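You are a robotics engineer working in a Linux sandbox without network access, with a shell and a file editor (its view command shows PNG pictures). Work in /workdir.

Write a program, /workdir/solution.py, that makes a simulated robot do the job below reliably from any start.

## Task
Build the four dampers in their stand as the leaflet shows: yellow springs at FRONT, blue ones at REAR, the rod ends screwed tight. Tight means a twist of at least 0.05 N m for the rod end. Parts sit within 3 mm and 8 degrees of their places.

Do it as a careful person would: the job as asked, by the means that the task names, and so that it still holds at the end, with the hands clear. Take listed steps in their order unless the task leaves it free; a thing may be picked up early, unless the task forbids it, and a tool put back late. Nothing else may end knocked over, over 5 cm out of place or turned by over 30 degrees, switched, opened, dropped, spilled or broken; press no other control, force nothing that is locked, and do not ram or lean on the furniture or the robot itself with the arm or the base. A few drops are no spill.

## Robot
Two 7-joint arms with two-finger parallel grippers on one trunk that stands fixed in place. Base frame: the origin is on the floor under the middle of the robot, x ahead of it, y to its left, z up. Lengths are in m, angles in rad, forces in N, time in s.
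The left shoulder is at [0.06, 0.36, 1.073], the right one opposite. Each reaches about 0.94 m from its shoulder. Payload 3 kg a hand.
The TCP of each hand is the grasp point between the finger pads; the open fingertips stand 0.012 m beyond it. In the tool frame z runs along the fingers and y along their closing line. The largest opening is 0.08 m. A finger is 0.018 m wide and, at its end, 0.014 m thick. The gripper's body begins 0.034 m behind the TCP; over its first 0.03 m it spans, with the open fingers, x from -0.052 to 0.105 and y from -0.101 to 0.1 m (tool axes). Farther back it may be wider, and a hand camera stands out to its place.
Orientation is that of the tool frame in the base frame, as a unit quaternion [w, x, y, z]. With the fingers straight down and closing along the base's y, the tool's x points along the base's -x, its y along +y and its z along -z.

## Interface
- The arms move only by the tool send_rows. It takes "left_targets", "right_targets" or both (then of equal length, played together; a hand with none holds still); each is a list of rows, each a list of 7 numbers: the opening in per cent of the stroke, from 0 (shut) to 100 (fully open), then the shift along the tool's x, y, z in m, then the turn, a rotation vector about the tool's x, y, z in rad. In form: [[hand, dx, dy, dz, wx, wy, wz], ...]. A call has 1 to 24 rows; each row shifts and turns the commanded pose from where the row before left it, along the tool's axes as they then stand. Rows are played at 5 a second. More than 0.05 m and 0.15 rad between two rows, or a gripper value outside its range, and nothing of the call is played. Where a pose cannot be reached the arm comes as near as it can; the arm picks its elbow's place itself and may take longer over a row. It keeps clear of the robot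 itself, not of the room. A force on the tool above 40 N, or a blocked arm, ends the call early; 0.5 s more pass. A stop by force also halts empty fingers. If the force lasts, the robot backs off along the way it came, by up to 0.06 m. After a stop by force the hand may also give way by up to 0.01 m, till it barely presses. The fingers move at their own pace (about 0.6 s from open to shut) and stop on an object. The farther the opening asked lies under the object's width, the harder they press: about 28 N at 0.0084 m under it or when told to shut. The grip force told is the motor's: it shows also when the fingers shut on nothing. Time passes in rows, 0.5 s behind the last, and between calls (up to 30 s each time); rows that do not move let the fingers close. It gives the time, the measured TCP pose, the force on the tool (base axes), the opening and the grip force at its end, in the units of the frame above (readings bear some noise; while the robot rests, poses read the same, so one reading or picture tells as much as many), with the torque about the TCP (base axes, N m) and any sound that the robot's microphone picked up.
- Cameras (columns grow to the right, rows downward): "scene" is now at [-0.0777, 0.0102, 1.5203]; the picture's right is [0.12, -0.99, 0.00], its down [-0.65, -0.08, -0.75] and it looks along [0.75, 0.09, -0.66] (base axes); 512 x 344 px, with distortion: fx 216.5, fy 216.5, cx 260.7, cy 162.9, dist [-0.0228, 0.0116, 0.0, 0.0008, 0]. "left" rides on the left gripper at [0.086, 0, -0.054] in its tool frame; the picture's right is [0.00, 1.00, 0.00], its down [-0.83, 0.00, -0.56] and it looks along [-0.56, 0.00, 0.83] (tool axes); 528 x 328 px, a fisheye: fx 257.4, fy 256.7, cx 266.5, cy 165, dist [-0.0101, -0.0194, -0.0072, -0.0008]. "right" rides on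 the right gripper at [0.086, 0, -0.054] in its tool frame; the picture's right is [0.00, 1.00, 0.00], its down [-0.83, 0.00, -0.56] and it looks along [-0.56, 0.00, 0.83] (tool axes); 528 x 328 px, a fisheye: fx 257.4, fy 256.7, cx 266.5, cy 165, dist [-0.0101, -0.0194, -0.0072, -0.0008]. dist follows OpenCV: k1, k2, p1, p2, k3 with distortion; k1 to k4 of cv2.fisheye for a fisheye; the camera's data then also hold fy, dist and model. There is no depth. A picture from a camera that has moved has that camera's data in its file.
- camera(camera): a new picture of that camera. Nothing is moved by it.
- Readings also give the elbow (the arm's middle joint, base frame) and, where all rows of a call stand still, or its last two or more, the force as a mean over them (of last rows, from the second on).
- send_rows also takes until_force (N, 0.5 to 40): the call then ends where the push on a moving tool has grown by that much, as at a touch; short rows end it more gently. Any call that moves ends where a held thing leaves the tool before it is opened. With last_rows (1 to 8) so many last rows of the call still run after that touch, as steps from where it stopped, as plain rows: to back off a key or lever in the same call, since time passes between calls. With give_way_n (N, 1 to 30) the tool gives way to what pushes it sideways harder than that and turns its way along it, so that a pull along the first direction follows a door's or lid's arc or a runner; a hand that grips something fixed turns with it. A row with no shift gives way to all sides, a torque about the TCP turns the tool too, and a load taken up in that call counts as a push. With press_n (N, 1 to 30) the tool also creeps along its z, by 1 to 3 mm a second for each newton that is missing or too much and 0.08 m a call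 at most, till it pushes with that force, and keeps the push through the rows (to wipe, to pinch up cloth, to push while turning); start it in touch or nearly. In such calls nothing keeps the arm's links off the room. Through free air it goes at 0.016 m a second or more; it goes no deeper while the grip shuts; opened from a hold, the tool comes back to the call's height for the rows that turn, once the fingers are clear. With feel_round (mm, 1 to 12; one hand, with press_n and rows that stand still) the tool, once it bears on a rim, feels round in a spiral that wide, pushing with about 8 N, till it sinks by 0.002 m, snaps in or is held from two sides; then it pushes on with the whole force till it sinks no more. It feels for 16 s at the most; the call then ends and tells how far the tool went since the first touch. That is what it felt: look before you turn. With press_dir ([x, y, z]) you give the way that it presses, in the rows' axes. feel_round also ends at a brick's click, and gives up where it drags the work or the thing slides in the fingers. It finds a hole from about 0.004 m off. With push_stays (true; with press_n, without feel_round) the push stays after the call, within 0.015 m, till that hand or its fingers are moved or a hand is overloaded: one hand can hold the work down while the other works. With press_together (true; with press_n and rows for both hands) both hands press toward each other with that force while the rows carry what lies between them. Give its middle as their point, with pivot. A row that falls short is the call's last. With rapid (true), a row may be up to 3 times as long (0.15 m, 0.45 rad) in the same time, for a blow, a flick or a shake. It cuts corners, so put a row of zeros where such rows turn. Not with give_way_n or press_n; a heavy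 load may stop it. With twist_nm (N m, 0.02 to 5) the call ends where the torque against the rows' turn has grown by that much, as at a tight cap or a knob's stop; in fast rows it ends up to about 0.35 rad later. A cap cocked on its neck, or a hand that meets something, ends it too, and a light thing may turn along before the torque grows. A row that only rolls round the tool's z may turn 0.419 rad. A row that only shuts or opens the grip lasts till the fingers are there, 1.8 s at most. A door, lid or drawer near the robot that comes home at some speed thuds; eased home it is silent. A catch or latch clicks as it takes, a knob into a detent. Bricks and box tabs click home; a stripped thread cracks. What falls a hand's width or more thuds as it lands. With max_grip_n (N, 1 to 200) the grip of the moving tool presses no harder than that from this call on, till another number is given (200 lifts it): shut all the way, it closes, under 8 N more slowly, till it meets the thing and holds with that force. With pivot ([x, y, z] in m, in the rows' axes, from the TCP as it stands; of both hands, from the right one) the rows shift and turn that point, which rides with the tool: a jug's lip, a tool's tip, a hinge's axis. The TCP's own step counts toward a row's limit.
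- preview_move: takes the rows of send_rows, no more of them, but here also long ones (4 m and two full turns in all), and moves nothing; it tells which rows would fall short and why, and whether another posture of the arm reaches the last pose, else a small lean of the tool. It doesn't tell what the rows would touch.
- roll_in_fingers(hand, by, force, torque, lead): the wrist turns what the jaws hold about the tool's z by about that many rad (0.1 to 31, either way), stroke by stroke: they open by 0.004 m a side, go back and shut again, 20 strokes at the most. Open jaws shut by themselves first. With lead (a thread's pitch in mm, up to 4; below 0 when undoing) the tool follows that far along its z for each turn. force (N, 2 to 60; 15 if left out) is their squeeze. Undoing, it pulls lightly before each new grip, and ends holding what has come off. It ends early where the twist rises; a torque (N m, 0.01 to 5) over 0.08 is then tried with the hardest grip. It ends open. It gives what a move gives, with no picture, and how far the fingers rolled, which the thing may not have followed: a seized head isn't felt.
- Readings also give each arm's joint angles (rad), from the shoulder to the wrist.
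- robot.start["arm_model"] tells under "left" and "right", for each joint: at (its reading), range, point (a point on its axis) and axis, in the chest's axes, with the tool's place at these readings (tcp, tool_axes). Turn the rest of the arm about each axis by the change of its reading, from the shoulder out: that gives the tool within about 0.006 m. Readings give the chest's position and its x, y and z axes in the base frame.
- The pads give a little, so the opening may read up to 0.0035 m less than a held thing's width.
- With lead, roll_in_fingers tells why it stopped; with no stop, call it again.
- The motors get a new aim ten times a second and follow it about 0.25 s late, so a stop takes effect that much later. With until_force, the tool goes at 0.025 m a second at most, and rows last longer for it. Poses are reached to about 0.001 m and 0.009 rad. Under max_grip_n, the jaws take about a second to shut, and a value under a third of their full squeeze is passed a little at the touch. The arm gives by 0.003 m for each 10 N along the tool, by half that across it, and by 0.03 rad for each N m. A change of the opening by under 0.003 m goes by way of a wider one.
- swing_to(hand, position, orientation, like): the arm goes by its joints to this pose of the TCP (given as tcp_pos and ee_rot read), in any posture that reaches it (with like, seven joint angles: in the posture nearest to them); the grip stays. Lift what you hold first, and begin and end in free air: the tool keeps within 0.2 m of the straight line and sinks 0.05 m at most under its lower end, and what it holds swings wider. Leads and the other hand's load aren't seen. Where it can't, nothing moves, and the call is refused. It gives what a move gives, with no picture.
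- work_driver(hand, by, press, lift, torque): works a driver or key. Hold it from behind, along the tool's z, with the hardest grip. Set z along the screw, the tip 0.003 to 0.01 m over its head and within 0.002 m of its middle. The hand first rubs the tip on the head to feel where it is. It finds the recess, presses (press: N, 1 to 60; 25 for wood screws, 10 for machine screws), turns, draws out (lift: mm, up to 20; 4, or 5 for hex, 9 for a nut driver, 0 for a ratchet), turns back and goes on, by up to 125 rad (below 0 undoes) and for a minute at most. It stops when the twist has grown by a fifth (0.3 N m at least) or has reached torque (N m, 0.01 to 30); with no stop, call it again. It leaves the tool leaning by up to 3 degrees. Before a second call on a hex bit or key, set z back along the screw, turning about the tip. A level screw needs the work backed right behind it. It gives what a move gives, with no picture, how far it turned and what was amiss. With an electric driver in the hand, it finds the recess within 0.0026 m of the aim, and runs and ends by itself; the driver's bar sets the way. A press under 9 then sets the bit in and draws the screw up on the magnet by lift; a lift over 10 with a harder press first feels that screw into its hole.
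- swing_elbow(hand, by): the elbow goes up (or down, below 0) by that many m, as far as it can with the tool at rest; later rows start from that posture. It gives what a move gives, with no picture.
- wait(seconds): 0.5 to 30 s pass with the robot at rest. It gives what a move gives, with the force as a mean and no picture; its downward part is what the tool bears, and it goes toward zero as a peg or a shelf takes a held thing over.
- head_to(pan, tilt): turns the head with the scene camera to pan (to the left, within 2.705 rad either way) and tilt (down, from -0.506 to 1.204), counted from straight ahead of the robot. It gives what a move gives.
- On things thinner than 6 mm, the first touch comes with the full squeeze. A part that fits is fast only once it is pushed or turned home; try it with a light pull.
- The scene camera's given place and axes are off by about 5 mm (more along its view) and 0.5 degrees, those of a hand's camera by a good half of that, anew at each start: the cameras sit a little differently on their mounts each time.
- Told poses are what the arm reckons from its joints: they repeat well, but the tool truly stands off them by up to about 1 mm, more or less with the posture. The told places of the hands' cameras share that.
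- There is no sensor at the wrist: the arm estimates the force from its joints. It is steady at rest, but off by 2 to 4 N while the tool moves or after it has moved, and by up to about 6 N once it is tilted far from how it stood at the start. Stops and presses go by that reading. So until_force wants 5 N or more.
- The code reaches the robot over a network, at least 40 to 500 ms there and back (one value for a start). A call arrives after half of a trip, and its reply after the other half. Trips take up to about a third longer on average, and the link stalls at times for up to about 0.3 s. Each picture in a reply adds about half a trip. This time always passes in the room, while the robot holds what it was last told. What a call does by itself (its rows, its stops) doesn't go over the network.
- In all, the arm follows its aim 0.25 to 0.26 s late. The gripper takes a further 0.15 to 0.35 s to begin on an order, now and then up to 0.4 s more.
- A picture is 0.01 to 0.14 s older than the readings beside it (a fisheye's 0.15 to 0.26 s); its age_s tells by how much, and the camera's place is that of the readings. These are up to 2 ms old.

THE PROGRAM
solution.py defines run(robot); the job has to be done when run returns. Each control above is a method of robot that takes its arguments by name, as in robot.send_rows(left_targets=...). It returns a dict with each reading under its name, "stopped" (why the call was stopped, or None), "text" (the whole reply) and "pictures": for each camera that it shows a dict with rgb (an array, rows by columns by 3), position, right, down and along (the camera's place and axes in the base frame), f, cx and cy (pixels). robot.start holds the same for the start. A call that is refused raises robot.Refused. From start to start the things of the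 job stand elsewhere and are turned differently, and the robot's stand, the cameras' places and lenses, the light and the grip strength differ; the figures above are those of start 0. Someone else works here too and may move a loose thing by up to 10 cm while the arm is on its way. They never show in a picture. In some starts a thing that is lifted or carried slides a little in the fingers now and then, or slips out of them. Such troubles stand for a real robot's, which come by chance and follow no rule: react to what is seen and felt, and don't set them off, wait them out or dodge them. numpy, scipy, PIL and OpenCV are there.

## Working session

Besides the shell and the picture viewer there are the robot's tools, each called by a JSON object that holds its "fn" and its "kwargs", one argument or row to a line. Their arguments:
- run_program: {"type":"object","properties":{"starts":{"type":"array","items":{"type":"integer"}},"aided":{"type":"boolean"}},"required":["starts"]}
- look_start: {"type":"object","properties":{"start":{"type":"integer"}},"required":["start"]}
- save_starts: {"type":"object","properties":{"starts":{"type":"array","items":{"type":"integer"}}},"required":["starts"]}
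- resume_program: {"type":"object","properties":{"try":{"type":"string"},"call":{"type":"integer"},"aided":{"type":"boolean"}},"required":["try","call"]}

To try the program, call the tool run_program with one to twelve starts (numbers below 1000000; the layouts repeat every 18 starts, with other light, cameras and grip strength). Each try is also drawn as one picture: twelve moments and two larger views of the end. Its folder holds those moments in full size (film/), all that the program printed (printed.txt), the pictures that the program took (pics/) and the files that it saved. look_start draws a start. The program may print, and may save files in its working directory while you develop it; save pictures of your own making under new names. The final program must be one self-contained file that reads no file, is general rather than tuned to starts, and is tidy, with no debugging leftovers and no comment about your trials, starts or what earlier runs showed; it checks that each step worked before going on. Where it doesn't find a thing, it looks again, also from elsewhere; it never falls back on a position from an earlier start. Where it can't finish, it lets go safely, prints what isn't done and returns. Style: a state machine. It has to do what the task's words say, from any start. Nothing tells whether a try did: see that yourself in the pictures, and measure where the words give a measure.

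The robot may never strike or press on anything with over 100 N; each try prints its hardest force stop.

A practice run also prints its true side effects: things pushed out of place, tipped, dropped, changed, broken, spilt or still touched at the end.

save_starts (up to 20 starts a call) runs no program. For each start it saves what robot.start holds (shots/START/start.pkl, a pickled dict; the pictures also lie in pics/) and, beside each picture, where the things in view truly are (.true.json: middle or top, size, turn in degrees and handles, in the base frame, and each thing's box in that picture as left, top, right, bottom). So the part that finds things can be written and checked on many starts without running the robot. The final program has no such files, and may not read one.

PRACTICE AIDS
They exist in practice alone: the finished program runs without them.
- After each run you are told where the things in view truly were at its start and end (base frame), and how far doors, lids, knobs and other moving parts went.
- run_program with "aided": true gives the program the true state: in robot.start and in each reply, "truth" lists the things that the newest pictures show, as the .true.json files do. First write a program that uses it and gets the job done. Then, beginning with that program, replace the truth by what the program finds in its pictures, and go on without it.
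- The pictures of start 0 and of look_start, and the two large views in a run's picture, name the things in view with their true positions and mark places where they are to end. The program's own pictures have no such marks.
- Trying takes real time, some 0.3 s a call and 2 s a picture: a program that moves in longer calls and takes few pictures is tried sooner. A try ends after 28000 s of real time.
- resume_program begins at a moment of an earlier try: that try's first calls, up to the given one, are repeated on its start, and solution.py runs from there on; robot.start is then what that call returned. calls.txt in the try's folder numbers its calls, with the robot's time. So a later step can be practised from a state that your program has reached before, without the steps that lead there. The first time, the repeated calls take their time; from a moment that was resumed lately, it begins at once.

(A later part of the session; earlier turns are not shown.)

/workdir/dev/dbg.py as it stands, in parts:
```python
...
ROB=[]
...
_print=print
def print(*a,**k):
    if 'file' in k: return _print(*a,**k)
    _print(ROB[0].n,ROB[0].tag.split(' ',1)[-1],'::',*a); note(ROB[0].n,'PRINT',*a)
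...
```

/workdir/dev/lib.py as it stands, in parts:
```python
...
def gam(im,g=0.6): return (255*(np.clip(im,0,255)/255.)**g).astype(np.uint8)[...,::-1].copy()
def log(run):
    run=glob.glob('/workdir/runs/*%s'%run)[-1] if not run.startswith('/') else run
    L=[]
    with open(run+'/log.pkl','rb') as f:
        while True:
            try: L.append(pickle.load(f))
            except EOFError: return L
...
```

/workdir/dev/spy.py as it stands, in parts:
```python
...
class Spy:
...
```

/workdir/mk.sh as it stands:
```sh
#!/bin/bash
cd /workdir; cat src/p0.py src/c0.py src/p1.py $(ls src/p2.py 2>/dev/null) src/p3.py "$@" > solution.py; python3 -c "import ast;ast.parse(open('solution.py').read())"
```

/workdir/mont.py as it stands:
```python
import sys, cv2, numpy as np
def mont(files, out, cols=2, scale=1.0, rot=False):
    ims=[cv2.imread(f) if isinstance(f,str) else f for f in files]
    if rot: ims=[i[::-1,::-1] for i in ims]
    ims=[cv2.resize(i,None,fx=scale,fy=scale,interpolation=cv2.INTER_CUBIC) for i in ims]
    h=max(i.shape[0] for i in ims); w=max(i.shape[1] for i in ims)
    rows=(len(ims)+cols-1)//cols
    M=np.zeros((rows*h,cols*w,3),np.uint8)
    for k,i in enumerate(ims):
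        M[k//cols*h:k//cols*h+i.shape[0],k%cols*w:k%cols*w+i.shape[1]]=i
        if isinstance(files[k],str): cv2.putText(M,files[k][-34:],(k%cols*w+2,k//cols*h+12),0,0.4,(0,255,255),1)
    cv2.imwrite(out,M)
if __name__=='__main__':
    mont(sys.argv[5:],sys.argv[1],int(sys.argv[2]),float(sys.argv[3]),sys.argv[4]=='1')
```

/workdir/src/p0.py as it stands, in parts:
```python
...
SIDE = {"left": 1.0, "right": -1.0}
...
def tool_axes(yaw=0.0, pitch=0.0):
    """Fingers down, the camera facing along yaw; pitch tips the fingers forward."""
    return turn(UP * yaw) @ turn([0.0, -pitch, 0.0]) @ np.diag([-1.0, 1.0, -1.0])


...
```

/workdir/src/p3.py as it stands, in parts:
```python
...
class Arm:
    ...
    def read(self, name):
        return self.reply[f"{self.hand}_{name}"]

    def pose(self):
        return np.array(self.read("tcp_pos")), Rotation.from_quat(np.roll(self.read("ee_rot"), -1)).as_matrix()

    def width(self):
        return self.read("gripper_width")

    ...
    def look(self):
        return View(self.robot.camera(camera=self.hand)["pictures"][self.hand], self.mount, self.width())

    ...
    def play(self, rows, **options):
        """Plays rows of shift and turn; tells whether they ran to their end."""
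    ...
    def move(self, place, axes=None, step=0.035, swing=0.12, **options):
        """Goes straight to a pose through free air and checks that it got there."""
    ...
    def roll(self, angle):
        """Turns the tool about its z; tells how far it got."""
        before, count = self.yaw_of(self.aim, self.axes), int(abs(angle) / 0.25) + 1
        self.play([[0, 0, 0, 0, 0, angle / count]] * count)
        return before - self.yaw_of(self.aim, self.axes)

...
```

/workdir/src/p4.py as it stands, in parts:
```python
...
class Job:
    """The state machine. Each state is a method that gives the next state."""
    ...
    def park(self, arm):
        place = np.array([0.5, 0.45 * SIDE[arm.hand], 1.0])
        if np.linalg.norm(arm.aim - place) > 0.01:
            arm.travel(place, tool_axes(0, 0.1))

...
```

```bash
cd /workdir && cat dev/spy.py dev/dbg.py dev/lib.py dev/mkres.py show.sh; cat dev/x6.py; ls runs | tail -20; ls dev
```

```text
import pickle
class Spy:
    def __init__(s,robot): s.r=robot; s.start=robot.start; s.Refused=robot.Refused; s.n=0; s.log=[]; s.truth=robot.start.get('truth',[]); s.w={h:robot.start[h+'_gripper_width'] for h in HANDS}; s.tag=''
    def __getattr__(s,name):
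        def f(**kw):
            o=getattr(s.r,name)(**kw); s.n+=1; s.truth=o.get('truth',[])
            d={k:v for k,v in o.items() if k not in('pictures',)}; d.update(call=name,kw=kw,n=s.n,tag=s.tag)
            if name=='camera': d['pic']=o['pictures'][kw['camera']]; d['opening']=s.w.get(kw['camera'])
            else: s.w={h:o[h+'_gripper_width'] for h in HANDS}
            if o.get('stopped') and not (s.tag.startswith(('tighten','run_down')) and 'held' in o['stopped']): print('STOP',o['stopped'].split(';')[0][:90])
            with open('log.pkl','ab') as fh: pickle.dump(d,fh)
            return o
        return f

_run=run
def _hook(name,after):
    f=getattr(Job,name)
    def g(self,*a,**k):
        if name in STATES: self.robot.tag='%s %s %s'%((name,)+self.step)
        pre=self.held; r=f(self,*a,**k)
        if after: after(self,r,pre,*a)
        return r
    g.__name__=name; setattr(Job,name,g)
def note(*a):
    with open('notes.txt','a') as f: print(*a,file=f)
np.set_printoptions(suppress=True,linewidth=200,precision=1)
STATES=('find_stand','find_part','find_stray','pick_part','carry_part','insert_part','check_part','find_eye','run_down','tighten','inspect','recover','finish','examine','straighten','lay_aside')
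for n in STATES: _hook(n,None)
_hook('measure_held',lambda s,r,pre,v:note(s.robot.n,s.robot.tag,'held',s.held.foot*1e3,'d',(s.held.foot-pre.foot)*1e3,'lean %.1f'%np.degrees(s.in_hand().lean())))
_hook('lifts_damper',lambda s,r,pre,k:note(s.robot.n,s.robot.tag,'lifted',r))
_hook('measure_eye',lambda s,r,pre:note(s.robot.n,s.robot.tag,'sunk %.1f'%(r[1]*1e3)))
def _yp(A): return '%d/%d'%(np.degrees(np.arctan2(-A[0,1],A[1,1])),np.degrees(np.arcsin(-A[2,0])))
_hook('plan',lambda s,r,pre,p,g:note(s.robot.n,s.robot.tag,'plan',p.foot*1e3,'goals',len(g),'cost %.1f'%r.cost,*([] if r.goal is None else [_yp(r.hand_at(p)[1]),_yp(r.hand_at(r.goal)[1]),r.goal.foot*1e3])))
_low=Arm.lower
def _l(self,p): h=_low(self,p); note(self.robot.n,self.robot.tag,'high %.1f'%(h*1e3)); return h
Arm.lower=_l
ROB=[]
import sys
def _wrapf(name):
    f=globals()[name]
    def g(views,p,*a,**k):
        r=f(views,p,*a,**k); R=ROB[0]; who=sys._getframe(1).f_code.co_name
        if who!='spot_parts' or name=='fit_part' and R.tag.startswith('find_stray'): q=p[0] if isinstance(p,list) else p; note(R.n,R.tag,who,name[:3],r.kind,'m %.2f'%r.match,r.foot*1e3,'d',(r.foot-q.foot)*1e3,'yaw %.0f lean %.0f'%(np.degrees(r.yaw()),np.degrees(r.lean())))
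        return r
    globals()[name]=g
_wrapf('best_match'); _wrapf('fit_part')
_print=print
def print(*a,**k):
    if 'file' in k: return _print(*a,**k)
    _print(ROB[0].n,ROB[0].tag.split(' ',1)[-1],'::',*a); note(ROB[0].n,'PRINT',*a)
def _state(self):
    with open('states.pkl','ab') as f: pickle.dump(dict(n=self.robot.n,stand=self.stand,done=self.done,step=self.step,pegs=self.pegs,stock=[(p.kind,p.foot,p.axes) for p in self.stock],mount={h:a.mount for h,a in self.arms.items()}),f)
_hook('next_step',lambda s,r,pre:_state(s))
def run(robot):
    ROB[:]=[Spy(robot)]; _run(ROB[0])
import glob,json,pickle,sys,time,os
sys.path[:0]=['/workdir','/workdir/dev']
for f in ['p0','c0','p1','p2','p3','p4']:
    if os.path.exists('/workdir/src/%s.py'%f): exec(compile(open('/workdir/src/%s.py'%f).read(),'/workdir/src/%s.py'%f,'exec'))
np.set_printoptions(suppress=True,linewidth=200,precision=2)
from mont import mont
def loadp(png):
    p=json.load(open(png[:-4]+'.json')); p['rgb']=cv2.imread(png)[...,::-1].copy(); return p
def gam(im,g=0.6): return (255*(np.clip(im,0,255)/255.)**g).astype(np.uint8)[...,::-1].copy()
def log(run):
    run=glob.glob('/workdir/runs/*%s'%run)[-1] if not run.startswith('/') else run
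    L=[]
    with open(run+'/log.pkl','rb') as f:
        while True:
            try: L.append(pickle.load(f))
            except EOFError: return L
def tnear(d,name,p):
    T=[t for t in d.get('truth',[]) if name in t['name']]
    return min(T,key=lambda t:np.linalg.norm(np.array(t['centre'])-p),default=None)
def dump(L,a,b,names=('body','end')):
    for d in L:
        if not a<=d['n']<=b or d['call']=='camera': continue
        h='left' if 'left_targets' in d['kw'] or d['kw'].get('hand')=='left' else 'right'; rows=np.array(d['kw'].get(h+'_targets',[[0]*7])); p=np.array(d[h+'_tcp_pos'])
        T=[tnear(d,n,p) for n in names]
        print(d['n'],'ask %.1f'%(rows[0,0]*.8),'roll %.2f'%rows[:,6].sum(),'w %.1f'%(d[h+'_gripper_width']*1e3),d[h+'_grasp_force'],p*1e3,d[h+'_contact_force'],*[t and (np.round(np.array(t['centre'])*1e3).astype(int).tolist(),t['yaw'],t['tilt']) for t in T],'STOP' if d['stopped'] else '')
def dump2(L,a,b):
    for p,d in zip(L,L[1:]):
        if not a<=d['n']<=b or d['call']=='camera': continue
        h='left' if 'left_targets' in d['kw'] or d['kw'].get('hand')=='left' else 'right'; rows=np.array(d['kw'].get(h+'_targets',[[0]*7])); P=np.array(d[h+'_tcp_pos'])
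        R=Rotation.from_quat(np.roll(d[h+'_ee_rot'],-1)).as_matrix(); y=np.degrees(np.arctan2(-R[0,1],R[1,1])); e,b_=tnear(d,'end',P),tnear(d,'body',P)
        print(d['n'],'dt %.1f ask %.1f'%(d['time']-p.get('time',0),rows[0,0]*.8),'roll %.2f'%rows[:,6].sum(),'w %.1f'%(d[h+'_gripper_width']*1e3),d[h+'_grasp_force'],'eye',e['yaw'],'off %.0f'%wrap(e['yaw']-y,180),'body',b_['yaw'],b_['tilt'],'tz',d[h+'_torque'][2],'STOP' if d['stopped'] else '')
KIND={'damper body':'body','damper spring':'yellow spring','spring cup':'cup','rod end':'rod end'}
def tpart(t):
    p=Part(KIND[t['name']],np.array(t['centre']),turn(UP*np.radians(t['yaw']))); p.foot=p.foot-UP*p.length/2; return p
def zoom(v,parts,size=300,half=None,g=0.7,txt=''):
    p=parts[0]; P=p.outline(v.place)[0]; px=v.project(P); c=(px.max(0)+px.min(0))/2; half=half or (px.max(0)-px.min(0)).max()*0.65; s=size/2/half
    M=np.array([[-s,0,size/2+s*c[0]],[0,-s,size/2+s*c[1]]]); im=gam(cv2.warpAffine(v.image,M,(size,size),flags=cv2.INTER_CUBIC),g)
    for p,col in zip(parts,[(0,0,255),(0,255,0),(255,0,255),(255,255,0)]*4):
        for q in v.project(p.outline(v.place)[0])@M[:,:2].T+M[:,2]: cv2.circle(im,tuple(np.round(q).astype(int).tolist()),1,col,-1)
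    cv2.putText(im,txt,(2,12),0,0.4,(0,255,255)); return im
def data(): return pickle.load(open('/workdir/tmp/data.pkl','rb'))
def view(d,M): return View(d['pic'],M[d['kw']['camera']],d['opening'])
def hand_of(d): return 'left' if 'left_targets' in d['kw'] or d['kw'].get('hand')=='left' or d['kw'].get('camera')=='left' else 'right'
def yp(d):
    h=hand_of(d); R=Rotation.from_quat(np.roll(d[h+'_ee_rot'],-1)).as_matrix(); return '%d/%d'%(np.degrees(np.arctan2(-R[0,1],R[1,1])),np.degrees(np.arcsin(-R[2,0])))
def events(L,a=0,b=1e9):
    last={}
    for d in L:
        if 'left_tcp_pos' not in d: continue
        for k in range(4):
            c=np.array([.765,.0347+(1.5-k)*.056,.797]); t=tnear(d,'body',c)
            if not t: continue
            e=np.linalg.norm(t['centre']-c); s='ok' if e<0.003 and t['tilt']<4 else 'lean' if e<0.025 and t['tilt']>=4 else None
            if s and s!=last.get(k,'ok') and a<=d['n']<=b: print(d['n'],d['tag'],'socket',k,s,np.array(t['centre'])*1e3,t['tilt'],np.array(d[hand_of(d)+'_tcp_pos'])*1e3,yp(d))
            if s: last[k]=s
def state(run,n=1e9):
    S=[]
    with open('/workdir/runs/%s/states.pkl'%run,'rb') as f:
        while True:
            try: S.append(pickle.load(f))
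            except EOFError: return [s for s in S if s['n']<=n][-1]
def tpart2(t,kind=None):
    p=Part(kind or KIND[t['name']],np.array(t['centre']),turn(UP*np.radians(t['yaw']))); p.foot=p.foot-UP*p.length/2; return p
# usage: mkres.py run call -> writes tmp/res.py with the Job state at that call
import sys,pickle,glob,numpy as np
run,n=sys.argv[1],int(sys.argv[2]); S=[]
with open('/workdir/runs/%s/states.pkl'%run,'rb') as f:
    while True:
        try: S.append(pickle.load(f))
        except EOFError: break
s=[s for s in S if s['n']<=n][-1]
if 'done' not in s: s.update(done={(k,i) for i,b in enumerate(s['built']) for k in b},step=s['todo'][0],pegs=[],stock=[])
f=lambda D:'{'+','.join('%r:np.array(%r)'%(k,np.array(v).tolist()) for k,v in D.items())+'}'
open('/workdir/tmp/res.py','w').write('''
def job_at(robot):
    ROB[:]=[Spy(robot)]; ROB[0].n=%d; j=Job(ROB[0]); j.stand=%s; j.done=%r; j.step=%r
    j.pegs=list(np.array(%r)); j.stock=[Part(k,np.array(f),np.array(a)) for k,f,a in %r]
    for h,m in %s.items(): j.arms[h].mount=m
    return j
def tn(r,name,p): return min([t for t in r['truth'] if name in t['name']],key=lambda t:np.linalg.norm(np.array(t['centre'])-p),default=None)
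def tr(a,tag='',names=('body','end')):
    p=a.pose()[0]
    _print(a.robot.n,tag,'w %%.1f'%%(a.width()*1e3),a.read('grasp_force'),np.round(p*1e3,1),'lag %%.1f'%%((p-a.aim)[2]*1e3),'Fz',a.read('contact_force')[2],*[t and '%%s y%%d t%%d'%%(np.round(np.array(t['centre'])*1e3).astype(int).tolist(),t['yaw'],t['tilt']) for t in [tn(a.reply,n,p) for n in names]],'STOP' if a.reply['stopped'] else '')
def run(robot): job_at(robot).run()
'''%(n,f(s['stand']),s['done'],s['step'],np.array(s['pegs']).tolist(),[(k,p.tolist(),a.tolist()) for k,p,a in s['stock']],f(s['mount'])))
#!/bin/bash
R=${1:-$(ls -d runs/* | tail -1)}
grep -v "^ *$" $R/printed.txt | cut -c1-${2:-300}
def fix(j):
    for k in range(5):
        st=j.recover
        try:
            while st!=j.next_step: st=st()
            j.setbacks.clear(); return
        except Trouble as t: _print('T',t)
def run(robot):
    j=job_at(robot); a=j.arm=j.arms['right']; a.opening=0.0118; a.look(); a.play([np.zeros(6)]); C=np.array([.765,-.0493,.8425])
    for rep in range(2):
      for gap,h,off in ((11.8,29,(0,0)),(11.8,29,(1.5,0)),(11.8,29,(0,1.5)),(11.8,31,(0,0)),(11.8,26,(0,0)),(9,29,(0,0)),(9,29,(0,1.5))):
        j.robot.tag='run_down %s %s %s'%(gap,h,off)
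        e=tn(a.reply,'end',C); y=np.radians(e['yaw']); y=2.2+wrap(y-2.2,np.pi); P=C+np.r_[off,h]*MM
        a.move(np.r_[a.aim[:2],max(a.aim[2],.886)],step=0.004); a.opening=0.02; a.move(P+UP*0.014,tool_axes(y)); a.settle(P,step=0.005); a.set_gap(gap*MM); b=0.42 if gap>10 else 0.2; o=''; w=a.width()
        for cyc in range(6):
            for d in (0.7+b,-b,-0.7-b,b):
                a.roll(d); t=tn(a.reply,'body',C); o+=str(min(int(t['tilt']),9))
                if t['tilt']>5: break
            o+=' '
            if t['tilt']>5: break
        _print(j.robot.n,gap,h,off,'w %.1f'%(w*1e3),o)
        if t['tilt']>5:
            fix(j); a.look(); a.play([np.zeros(6)])
            if tn(a.reply,'body',C)['tilt']>3 or abs(tn(a.reply,'body',C)['centre'][1]-C[1])>0.01: _print('lost',' '*3000); return
    _print(' '*3000)
024_start1
024_start2
024_start7
024_start9
025_start1
026_start3
027_start3
028_start3
029_start3
030_start3
031_start3
032_start3
033_start3
034_start3
034_start7
035_start3
036_start7
037_start1
037_start2
038_start1
ba.py
base.py
cam.py
dbg.py
e1.py
e10.py
e11.py
e2.py
e3.py
e4.py
e5.py
e6.py
e7.py
e8.py
e9.py
fit_stand.py
lib.py
mkres.py
spy.py
t1.py
v1.py
v2.py
v3.py
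v4.py
v5.py
v6.py
v7.py
x0.py
x1.py
x2.py
x3.py
x4.py
x5.py
x6.py
```

View /workdir/start0/pics/000_scene.png

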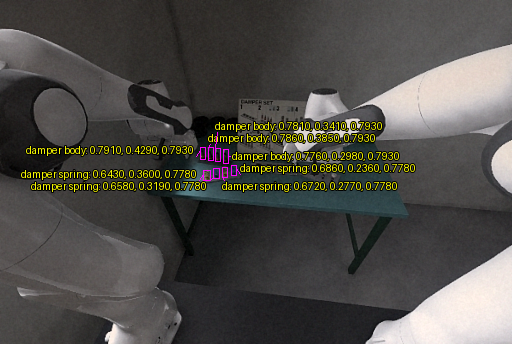

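```bash
cd /workdir && cat > tmp/a.py <<'E'
exec(open('dev/lib.py').read())
for r in ('037_start1','037_start2'):
    L=log(r); print(r,len(L))
    for d in L[::len(L)//14]:
        if 'left_elbow' in d: print(d['n'],'%.0f'%d['time'],d['tag'][:22],np.round(d['left_joint angles'][:3],1),np.round(d['left_elbow'],2),np.round(d['right_joint angles'][:3],1),np.round(d['right_elbow'],2))
E
python3 tmp/a.py; grep -n "" runs/037_start2/notes.txt | awk -F: '{ $1=""; print }' | awk '$1>=505 && $1<=700' | cut -c1-170 | head -70
```

```text
037_start1 1352
1 2 find_stand body 3 [-0.1 -0.2 -0.1] [0.06 0.37 1.4 ] [0.2 0.3 0.1] [ 0.23 -0.32  1.35]
97 179 insert_part body 1 [0.3 1.  0.1] [0.35 0.25 1.18] [-0.3 -0.2  0.1] [ 0.07 -0.35  1.4 ]
193 363 pick_part blue spring  [0.1 0.6 0.2] [0.31 0.32 1.28] [-0.3 -0.2  0.1] [ 0.07 -0.35  1.4 ]
289 552 carry_part cup 3 [-0.2 -0.2  0. ] [0.07 0.36 1.4 ] [0.  0.9 0.3] [ 0.35 -0.33  1.22]
385 724 pick_part rod end 3 [-0.2 -0.2  0. ] [0.07 0.36 1.4 ] [0.1 1.  0.1] [ 0.37 -0.31  1.17]
481 908 pick_part tightening 3 [-0.2 -0.2  0. ] [0.07 0.36 1.4 ] [0.2 0.6 0.3] [ 0.31 -0.29  1.28]
577 1106 examine tightening 3 [-0.2 -0.2  0. ] [0.07 0.36 1.4 ] [0.2 0.8 0.3] [ 0.33 -0.27  1.24]
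673 1289 run_down tightening 2 [ 0.5  1.1 -0.1] [0.34 0.21 1.16] [-0.6 -0.3  0.4] [ 0.07 -0.32  1.4 ]
769 1458 run_down tightening 2 [0.3 1.1 0.4] [0.36 0.25 1.15] [-0.6 -0.3  0.4] [ 0.07 -0.32  1.4 ]
865 1630 run_down tightening 1 [0.2 1.  0.4] [0.36 0.28 1.19] [-0.6 -0.3  0.4] [ 0.07 -0.33  1.4 ]
961 1803 run_down tightening 1 [0.1 1.  0.5] [0.36 0.29 1.18] [-0.6 -0.3  0.4] [ 0.07 -0.33  1.4 ]
1057 1971 run_down tightening 0 [0.2 0.9 0.2] [0.34 0.29 1.22] [-0.6 -0.3  0.4] [ 0.07 -0.33  1.4 ]
1153 2144 run_down tightening 0 [0.1 0.9 0.3] [0.35 0.3  1.22] [-0.6 -0.3  0.4] [ 0.07 -0.33  1.4 ]
1249 2316 run_down tightening 3 [-0.3 -0.2  0.1] [0.07 0.36 1.4 ] [-0.   1.1  0.7] [ 0.37 -0.31  1.16]
1345 2498 inspect inspection 3 [ 0.1 -0.3 -0.3] [0.06 0.38 1.4 ] [-1.2 -0.4  1. ] [ 0.09 -0.25  1.38]
037_start2 761
1 2 find_stand body 3 [-0.1 -0.2 -0.1] [0.06 0.37 1.4 ] [ 0.2 -0.   0.1] [ 0.13 -0.34  1.39]
55 80 insert_part body 3 [0.3 1.1 0.3] [0.35 0.23 1.14] [-0.4 -0.2  0.2] [ 0.07 -0.35  1.4 ]
109 164 insert_part body 2 [0.3 1.  0.2] [0.35 0.24 1.18] [-0.4 -0.2  0.2] [ 0.07 -0.35  1.4 ]
217 336 pick_part yellow sprin [-0.2  0.3  0.2] [0.24 0.39 1.34] [-0.4 -0.2  0.2] [ 0.07 -0.35  1.4 ]
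271 424 insert_part yellow spr [0.4 1.  0.1] [0.35 0.24 1.17] [-0.4 -0.2  0.2] [ 0.07 -0.35  1.4 ]
325 509 examine yellow spring  [ 0.4  0.7 -0.1] [0.3  0.26 1.27] [-0.4 -0.2  0.2] [ 0.07 -0.35  1.4 ]
433 702 recover blue spring 2 [ 0.3  0.7 -0.2] [0.32 0.3  1.26] [-0.4 -0.2  0.2] [ 0.07 -0.35  1.4 ]
487 787 pick_part blue spring  [ 0.3  0.7 -0.2] [0.31 0.29 1.26] [-0.4 -0.2  0.2] [ 0.07 -0.35  1.4 ]
595 1002 lay_aside body 0 [ 0.3  0.7 -0.4] [0.31 0.31 1.28] [-0.4 -0.2  0.1] [ 0.07 -0.35  1.4 ]
649 1113 find_stray body 0 [ 0.8  0.9 -0.5] [0.3  0.18 1.2 ] [-0.4 -0.2  0.1] [ 0.07 -0.35  1.4 ]
757 1355 recover cup 1 [ 2.8 -1.5 -1.6] [0.38 0.39 1.1 ] [-0.6 -0.3  0.4] [ 0.07 -0.33  1.4 ]
 506 insert_part blue spring 2 high -0.1
 510 check_part blue spring 2 check_part bes blue spring m 1.00 [764.4   5.9 776.8] d [-0.5  0.  -1. ] yaw 90 lean 0
 510 find_part yellow spring 0 plan [783.7  37.7 752.8] goals 36 cost 76.7 -70/5 0/5 [764.6 117.9 778. ]
 514 pick_part yellow spring 0 pick_part bes yellow spring m 0.16 [783.7  37.7 752.8] d [0. 0. 0.] yaw 90 lean 0
 514 pick_part yellow spring 0 pick_part fit yellow spring m 0.12 [782.5  39.8 752.8] d [-1.2  2.2 -0. ] yaw 90 lean 0
 514 PRINT pick_part  the yellow spring is no longer where it was
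 522 examine yellow spring 0 find_on_damper bes yellow spring m 0.27 [760.6 115.5 833.5] d [  3.8 -10.3  58.4] yaw 90 lean 4
 522 examine yellow spring 0 find_on_damper fit yellow spring m 0.10 [755.9 113.9 833.9] d [-4.7 -1.6  0.4] yaw 89 lean 1
 522 examine yellow spring 0 find_on_damper bes body m 0.24 [764.1 117.1 744.1] d [-2.4  1.1 -5.6] yaw 89 lean 22
 522 examine yellow spring 0 find_on_damper fit body m 0.23 [764.2 119.4 742.7] d [ 0.1  2.3 -1.4] yaw 94 lean 21
 528 find_part body 0 plan [765.7  59.2 746.2] goals 2 cost 3.9 -50/11 -50/11 [764.6 117.9 749. ]
 531 pick_part body 0 pick_part bes body m 0.54 [764.7  61.7 746.2] d [-1.   2.5  0. ] yaw 90 lean 0
 531 pick_part body 0 pick_part fit body m 0.48 [765.7  60.8 746.2] d [ 0.9 -1.   0. ] yaw 90 lean 0
 535 PRINT pick_part  the fingers did not get the body
 543 examine body 0 find_on_damper bes body m 0.24 [770.1 121.7 755. ] d [3.6 5.7 5.4] yaw 93 lean 26
 543 examine body 0 find_on_damper fit body m 0.20 [768.8 122.3 756.7] d [-1.3  0.6  1.7] yaw 94 lean 26
 549 find_part body 0 plan [766.4  60.7 746.6] goals 2 cost 3.4 -30/5 -30/5 [764.6 117.9 749. ]
 552 pick_part body 0 pick_part bes body m 0.54 [764.9  62.2 746.6] d [-1.5  1.5  0. ] yaw 89 lean 0
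 552 pick_part body 0 pick_part fit body m 0.46 [765.8  61.2 746.6] d [ 0.9 -1.   0. ] yaw 89 lean 0
 556 PRINT pick_part  the fingers did not get the body
 564 examine body 0 find_on_damper bes body m 0.23 [766.5 113.1 750.2] d [ 0.  -2.9  0.5] yaw 88 lean 23
 564 examine body 0 find_on_damper fit body m 0.16 [769.3 113.7 751. ] d [2.8 0.6 0.8] yaw 84 lean 26
 570 find_part body 0 plan [765.5  59.6 746.2] goals 2 cost 3.9 -39/5 -40/5 [764.6 117.9 749. ]
 576 find_stray body 0 spot_parts fit body m 0.49 [758.5   5.3 745.2] d [ 1.5 -2.7  0.2] yaw 88 lean 0
 576 find_stray body 0 spot_parts fit body m 0.49 [758.5   5.3 745.2] d [ 1.5 -2.7  0.2] yaw 88 lean 0
 576 find_stray body 0 spot_parts fit body m 0.34 [757.   55.3 745.2] d [1.3 1.8 0.2] yaw 87 lean 0
 576 find_stray body 0 spot_parts fit body m 0.41 [758.6  62.1 744.7] d [ 1.6  0.8 -0.3] yaw 87 lean 0
 576 find_stray body 0 spot_parts fit body m 0.48 [759.4   3.8 745. ] d [-2.8 -0.3 -0. ] yaw 88 lean 0
 576 find_stray body 0 spot_parts fit body m 0.42 [767.2  12.7 745. ] d [ 1.1 -0.5 -0. ] yaw 75 lean 0
 576 find_stray body 0 spot_parts fit body m 0.59 [766.5  59.  745.9] d [ 0.4 -1.   0.9] yaw 91 lean 0
 576 find_stray body 0 spot_parts fit body m 0.59 [766.4  59.  745.9] d [ 1.6 -1.   0.9] yaw 90 lean 0
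 576 find_stray body 0 spot_parts fit yellow spring m 0.22 [779.6  32.3 752. ] d [-2.1 -1.7  0. ] yaw 59 lean 0
 576 find_stray body 0 spot_parts fit yellow spring m 0.48 [764.9  58.5 752.2] d [-2.5  1.1  0.2] yaw 76 lean 0
 576 find_stray body 0 spot_parts fit yellow spring m 0.48 [764.6  58.7 752.2] d [-1.5 -1.3  0.2] yaw 75 lean 0
 576 find_stray body 0 spot_parts fit yellow spring m 0.29 [785.2  23.4 751.6] d [-1.7  5.  -0.4] yaw 117 lean 0
 576 find_stray body 0 spot_parts fit yellow spring m 0.54 [788.9  52.4 752. ] d [ 2.   0.2 -0. ] yaw 116 lean 0
 576 find_stray body 0 spot_parts fit body m 0.54 [754.4  14.7 747.9] d [-0.5 -1.5  0.2] yaw 51 lean 80
 576 find_stray body 0 spot_parts fit body m 0.44 [749.2  15.7 756.8] d [ 3.   0.4 -0. ] yaw 70 lean 99
 576 find_stray body 0 spot_parts fit body m 0.48 [751.7  76.1 756.3] d [ 2.3  0.7 -0.5] yaw 33 lean 99
 576 find_stray body 0 spot_parts fit body m 0.45 [756.2  67.4 747.6] d [ 2.1  0.1 -0.1] yaw 71 lean 80
 576 find_stray body 0 spot_parts fit body m 0.76 [786.8 192.6 756.4] d [ 0.5  1.3 -0.4] yaw -173 lean 98
 576 find_stray body 0 spot_parts fit body m 0.76 [786.9 192.6 756.4] d [ 0.6 -1.3 -0.4] yaw -173 lean 98
 576 find_stray body 0 spot_parts fit body m 0.35 [754.5  -6.7 747.3] d [-4.8  1.3 -0.4] yaw 72 lean 80
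 576 find_stray body 0 spot_parts fit body m 0.32 [809.5  44.7 747. ] d [ 3.5  1.8 -0.8] yaw -117 lean 80
 576 find_stray body 0 spot_parts fit body m 0.76 [786.9 192.6 756.4] d [-0.7  1.3 -0.5] yaw -173 lean 98
 576 find_stray body 0 spot_parts fit body m 0.76 [786.9 192.6 756.4] d [-0.8 -1.3 -0.4] yaw -173 lean 98
 576 find_stray body 0 spot_parts fit body m 0.50 [737.   22.5 766.8] d [-1.  -1.6 -0.1] yaw 52 lean 99
 576 find_stray body 0 spot_parts fit body m 0.43 [751.9  81.8 757.9] d [1.1 0.1 0.2] yaw 12 lean 80
 576 find_stray body 0 spot_parts fit body m 0.42 [738.5  82.6 766.6] d [-1.8  0.2 -0.2] yaw 45 lean 99
 576 find_stray body 0 spot_parts fit body m 0.51 [747.6  25.8 757.7] d [-1.8 -0.7 -0.1] yaw 45 lean 80
 576 find_stray body 0 spot_parts fit body m 0.52 [736.1  19.6 766.9] d [-0.9 -0.2  0.1] yaw 65 lean 99
 576 find_stray body 0 spot_parts fit body m 0.48 [737.7  72.9 757.8] d [-0.7  2.5  0.1] yaw 62 lean 80
 576 find_stray body 0 spot_parts fit body m 0.47 [737.   72.9 757.9] d [-0.1  2.5  0.2] yaw 62 lean 80
 576 find_stray body 0 spot_parts fit body m 0.53 [784.4 195.4 757.1] d [-0.5  2.3 -0.6] yaw -157 lean 80
 576 find_stray body 0 spot_parts fit body m 0.61 [778.2 195.9 765.3] d [-0.3 -0.6 -1.5] yaw -173 lean 99
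 576 find_stray body 0 spot_parts fit body m 0.40 [778.9 190.6 757.2] d [-0.8 -0.8 -0.5] yaw 171 lean 80
 576 find_stray body 0 spot_parts fit body m 0.41 [778.7 190.8 757.2] d [-1.  -1.8 -0.6] yaw 171 lean 80
 582 find_stray body 0 measure_stray bes body m 0.81 [784.9 194.6 760.4] d [12.2  1.6 18.3] yaw -173 lean 98
 582 find_stray body 0 measure_stray fit body m 0.81 [786.3 194.3 757.7] d [ 1.4 -0.3 -2.7] yaw -172 lean 97
 582 find_stray body 0 measure_stray bes body m 0.82 [786.3 194.3 757.7] d [0. 0. 0.] yaw 109 lean 97
 582 find_stray body 0 plan [786.3 194.3 757.7] goals 2 cost inf
 582 find_stray body 0 plan [786.3 194.3 757.7] goals 43 cost 2.6 -81/0 10/0 [654.5 466.6 755.2]
 585 pick_part body 0 pick_part bes body m 0.62 [786.3 194.8 757.7] d [0.  0.5 0. ] yaw 109 lean 97
 585 pick_part body 0 pick_part fit body m 0.61 [785.9 195.1 757.7] d [-0.4  0.3 -0. ] yaw 108 lean 97
 595 lay_aside body 0 high 2.1
 598 find_part body 0 plan [766.4  59.  745.9] goals 2 cost 4.1 -50/11 -50/11 [764.6 117.9 749. ]
 601 pick_part body 0 pick_part bes body m 0.56 [765.4  61.  745.9] d [-1.  2.  0.] yaw 90 lean 0
 601 pick_part body 0 pick_part fit body m 0.55 [766.3  60.3 745.9] d [ 0.9 -0.7  0. ] yaw 90 lean 0
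 605 PRINT pick_part  the fingers did not get the body
 613 examine body 0 find_on_damper bes body m 0.24 [770.1 120.5 753.8] d [3.6 4.5 4.2] yaw 93 lean 26
```

```bash
cd /workdir && cat > dev/x7.py <<'E'
def run(robot):
    ROB[:]=[Spy(robot)]; R=ROB[0]; j=Job(R); l,r=j.arms['left'],j.arms['right']
    def st(a,tag): _print(tag,a.hand,np.round(a.pose()[0]*1e3),np.round(a.read('joint angles'),1),a.read('contact_force'),'w%.1f'%(a.width()*1e3),(a.reply['stopped'] or '')[:100])
    def mv(a,p,A,tag,**k):
        try: a.move(np.array(p),A,**k)
        except Exception as e: _print('ERR',e,a.reply['text'][:400])
        st(a,tag)
    P=np.array([0.56,0.0,0.98])
    j.park(l); r.opening=0.017; l.opening=0.028
    mv(r,P,tool_axes(0.9,0),'a'); mv(r,P,tool_axes(0.9,1.57),'b')
    mv(l,P+[0,0,0.09],tool_axes(0.9-1.57,0),'c'); l.look(); R.camera(camera='scene')
    for h in (0.04,0.027,0.023): mv(l,P+[0,0,h],None,'d%s'%h,step=0.005)
    l.look(); r.look()
    mv(l,P+[0,0,0.09],None,'e'); j.park(l)
    r.opening=0.024; l.opening=0.034
    mv(r,P,tool_axes(1.57,1.57),'f')
    mv(l,P+[0,0.15,0],tool_axes(-1.57,0),'g'); mv(l,P+[0,0.15,0],tool_axes(-1.57,1.57),'h')
    l.play([[0,0,0,0,0,-1.57/12]]*12); st(l,'roll')
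    for y in (0.05,0.03,0.02,0.012): 
        l.play([[0,0,0.2*(l.aim[1]-y),0,0,0]]*5); st(l,'y%s'%y)
    l.look(); R.camera(camera='scene')
    l.play([[0,0,-0.02,0,0,0]]*6)
    for a in (l,r):
        q=np.roll(Rotation.from_matrix(tool_axes(0,0.1)).as_quat(),1)
        try: a.reply=R.swing_to(hand=a.hand,position=[0.5,0.3*SIDE[a.hand],1.0],orientation=q.tolist(),like=[0,0,0,2.3,0,0.85,0]); st(a,'swing')
        except Exception as e: _print('ERR',e)
    l.reply=R.swing_elbow(hand='left',by=-0.02); st(l,'down'); l.reply=R.swing_elbow(hand='left',by=0.1); st(l,'up')
    try: l.reply=R.swing_elbow(hand='left',by=0.1); st(l,'up')
    except Exception as e: _print('ERR',e)
    _print([x['range'] for x in robot.start['arm_model']['left']['joints']] if 'joints' in robot.start['arm_model']['left'] else str(robot.start['arm_model']['left'])[:900])
    _print(' '*3000)
E
./mk.sh src/p4.py dev/spy.py dev/dbg.py dev/x7.py
```

```text
(no output)
```

{"fn": "run_program", "kwargs": {
  "starts": [0],
  "aided": true
}}

```text
start 0: the program ran to its end; ended at 61 s after 29 calls; force stops 0; side effects: none; picture: runs/039_start0/film.png
truly, at the start (base frame, m): damper body middle [0.791, 0.429, 0.793], turned -97.0 degrees; damper spring middle [0.643, 0.36, 0.778], turned -71.0 degrees; spring cup middle [0.78, -0.146, 0.758], turned -112.0 degrees; damper body middle [0.786, 0.385, 0.793], turned -97.0 degrees; damper spring middle [0.672, 0.277, 0.778], turned -71.0 degrees; spring cup middle [0.764, -0.187, 0.758], turned -112.0 degrees; damper body middle [0.781, 0.341, 0.793], turned -97.0 degrees; damper spring middle [0.686, 0.236, 0.778], turned -71.0 degrees; spring cup middle [0.747, -0.227, 0.758], turned -112.0 degrees; damper body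 middle [0.776, 0.298, 0.793], turned -97.0 degrees; damper spring middle [0.658, 0.319, 0.778], turned -71.0 degrees; spring cup middle [0.73, -0.268, 0.758], turned -112.0 degrees; rod end middle [0.74, -0.129, 0.765], turned -112.0 degrees; rod end middle [0.723, -0.17, 0.765], turned -112.0 degrees; rod end middle [0.706, -0.211, 0.765], turned -112.0 degrees; rod end middle [0.689, -0.251, 0.765], turned -112.0 degrees
truly, at the end (base frame, m): damper body middle [0.791, 0.429, 0.793], turned -97.0 degrees; damper spring middle [0.643, 0.36, 0.778], turned -71.0 degrees; spring cup middle [0.78, -0.146, 0.758], turned -112.0 degrees; damper body middle [0.786, 0.385, 0.793], turned -97.0 degrees; damper spring middle [0.672, 0.277, 0.778], turned -71.0 degrees; spring cup middle [0.764, -0.187, 0.758], turned -112.0 degrees; damper body middle [0.781, 0.341, 0.793], turned -97.0 degrees; damper spring middle [0.686, 0.236, 0.778], turned -71.0 degrees; spring cup middle [0.747, -0.227, 0.758], turned -112.0 degrees; damper body middle [0.776, 0.298, 0.793], turned -97.0 degrees; damper spring middle [0.658, 0.319, 0.778], turned -71.0 degrees; spring cup middle [0.73, -0.268, 0.758], turned -112.0 degrees; rod end middle [0.74, -0.129, 0.765], turned -112.0 degrees; rod end middle [0.723, -0.17, 0.765], turned -112.0 degrees; rod end middle [0.706, -0.211, 0.765], turned -112.0 degrees; rod end middle [0.689, -0.251, 0.765], turned -112.0 degrees
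```

```bash
cd /workdir && ./show.sh runs/039_start0 900; ls runs/039_start0/pics
```

```text
a right [560.   0. 980.] [ 0.5  0.3  0.2  1.9 -0.1  0.9 -0.2] [0.7, 0.9, -2.7] w17.1 
b right [560.   0. 980.] [ 0.5  0.2  0.   2.4  2.7  1.1 -2.9] [2.9, 3.2, -1.7] w17.1 
c left [ 560.   -0. 1070.] [ 0.3  0.2  0.4  1.8 -0.1  1.1  0. ] [-0.3, 0.1, 0.5] w28.2 
d0.04 left [ 560.    0. 1020.] [ 0.3  0.3  0.4  1.9 -0.1  1.   0. ] [-0.5, -0.4, 0.5] w28.2 
d0.027 left [ 560.   -0. 1006.] [ 0.3  0.3  0.4  1.9 -0.1  1.   0. ] [-0.5, -0.1, 1.4] w28.2 
d0.023 left [ 560.    0. 1003.] [ 0.3  0.3  0.4  1.9 -0.1  1.   0. ] [-1.5, -0.1, 1.2] w28.2 
e left [ 560.    0. 1070.] [ 0.3  0.2  0.4  1.8 -0.1  1.1  0. ] [-1.4, 0.7, 0.7] w28.2 
f right [560.   0. 980.] [ 0.4  0.4 -0.1  2.2  1.9  1.4 -2.6] [2.4, 3.4, -1.7] w24.3 
g left [560. 149. 980.] [ 0.2  0.1  0.2  2.2 -0.   0.8 -1.2] [-1.7, 0.6, 1.2] w34.2 
h left [560. 150. 980.] [-0.1  0.4  0.2  2.3  1.6  1.5 -2.6] [2.1, 1.6, 3.3] w34.2 
roll left [560. 150. 980.] [-0.1  0.4  0.2  2.3  1.5  1.5 -1. ] [0.9, 2.7, 3.4] w34.2 
y0.05 left [560.  50. 980.] [-0.   0.4  0.3  2.2  1.7  1.4 -1. ] [0.4, 3.6, 1.8] w34.2 
y0.03 left [560.  29. 980.] [ 0.   0.4  0.3  2.2  1.7  1.3 -1. ] [0.9, 2.1, 2.2] w34.2 
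y0.02 left [561.  20. 980.] [ 0.   0.4  0.3  2.2  1.8  1.3 -1. ] [-0.5, 2.7, 3.0] w34.2 
y0.012 left [560.  12. 980.] [ 0.   0.4  0.3  2.2  1.8  1.3 -1. ] [2.0, 3.3, 3.0] w34.2 
swing left [ 500.  300. 1000.] [ 0.  -0.3  0.1  2.6  0.   0.7  0.1] [-1.5, -0.4, -1.0] w34.2 
swing right [ 500. -300. 1000.] [-0.  -0.3  0.1  2.6  0.   0.7  0.1] [1.2, 1.0, -1.0] w24.3 
down left [ 500.  300. 1000.] [-0.8 -0.4  0.9  2.6  0.4  0.8 -0.2] [-0.3, -0.3, 0.7] w34.2 
up left [ 500.  300. 1000.] [-0.2 -0.3  0.4  2.6  0.1  0.7  0. ] [-2.2, 0.4, -0.1] w34.2 
up left [ 500.  300. 1000.] [-0.2 -0.3  0.4  2.6  0.1  0.7  0. ] [-1.3, 0.5, 0.0] w34.2 
{'at': [-0.13788, -0.13561, 0.01361, 2.43212, 0.00297, 0.84509, -0.12706], 'range': [[-2.86234, 2.86234], [-1.72788, 1.72788], [-2.86234, 2.86234], [0.10472, 3.03687], [-2.86234, 2.86234], [-0.57596, 3.12414], [-3.64774, 2.07694]], 'point': [[0.06, 0.36, 0.0], [0.06, 0.36, 0.0], [0.0177, 0.3541, 0.3131], [0.0988, 0.3642, 0.3242], [0.4381, 0.407, 0.1311], [0.4381, 0.407, 0.1311], [0.5254, 0.4181, 0.0241]], 'axis': [[0.0, 0.0, -1.0], [-0.1374, 0.9905, 0.0], [0.1339, 0.0186, -0.9908], [-0.124, 0.9923, 0.0018], [-0.742, -0.094, 0.6638], [-0.126, 0.992, -0.0004], [0.0001, 0.0004, 1.0]], 'slides': [False, False, False, False, False, False, False], 'tcp': [0.5254, 0.418, -0.0759], 'tool_axes': [[-1.0, 0.0008, 0.0001], [0.0008, 1.0, -0.0004], [-0.0001, -0.0004, -1.0]]}
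000_left.json
000_left.png
000_right.json
000_right.png
000_scene.json
000_scene.png
006_left.json
006_left.png
007_scene.json
007_scene.png
012_left.json
012_left.png
013_right.json
013_right.png
028_left.json
028_left.png
029_scene.json
029_scene.png
```

```bash
cd /workdir && cat mont.py; python3 - <<'E'
exec(open('dev/lib.py').read())
ims=[gam(cv2.imread('runs/039_start0/pics/%s.png'%n)[...,::-1],0.7) for n in ('006_left','007_scene','012_left','013_right','028_left','029_scene')]
ims=[cv2.resize(i,(528,328)) for i in ims]
cv2.imwrite('tmp/m.png',np.vstack([np.hstack(ims[i:i+2]) for i in (0,2,4)]))
E
```

```text
import sys, cv2, numpy as np
def mont(files, out, cols=2, scale=1.0, rot=False):
    ims=[cv2.imread(f) if isinstance(f,str) else f for f in files]
    if rot: ims=[i[::-1,::-1] for i in ims]
    ims=[cv2.resize(i,None,fx=scale,fy=scale,interpolation=cv2.INTER_CUBIC) for i in ims]
    h=max(i.shape[0] for i in ims); w=max(i.shape[1] for i in ims)
    rows=(len(ims)+cols-1)//cols
    M=np.zeros((rows*h,cols*w,3),np.uint8)
    for k,i in enumerate(ims):
        M[k//cols*h:k//cols*h+i.shape[0],k%cols*w:k%cols*w+i.shape[1]]=i
        if isinstance(files[k],str): cv2.putText(M,files[k][-34:],(k%cols*w+2,k//cols*h+12),0,0.4,(0,255,255),1)
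    cv2.imwrite(out,M)
if __name__=='__main__':
    mont(sys.argv[5:],sys.argv[1],int(sys.argv[2]),float(sys.argv[3]),sys.argv[4]=='1')
```

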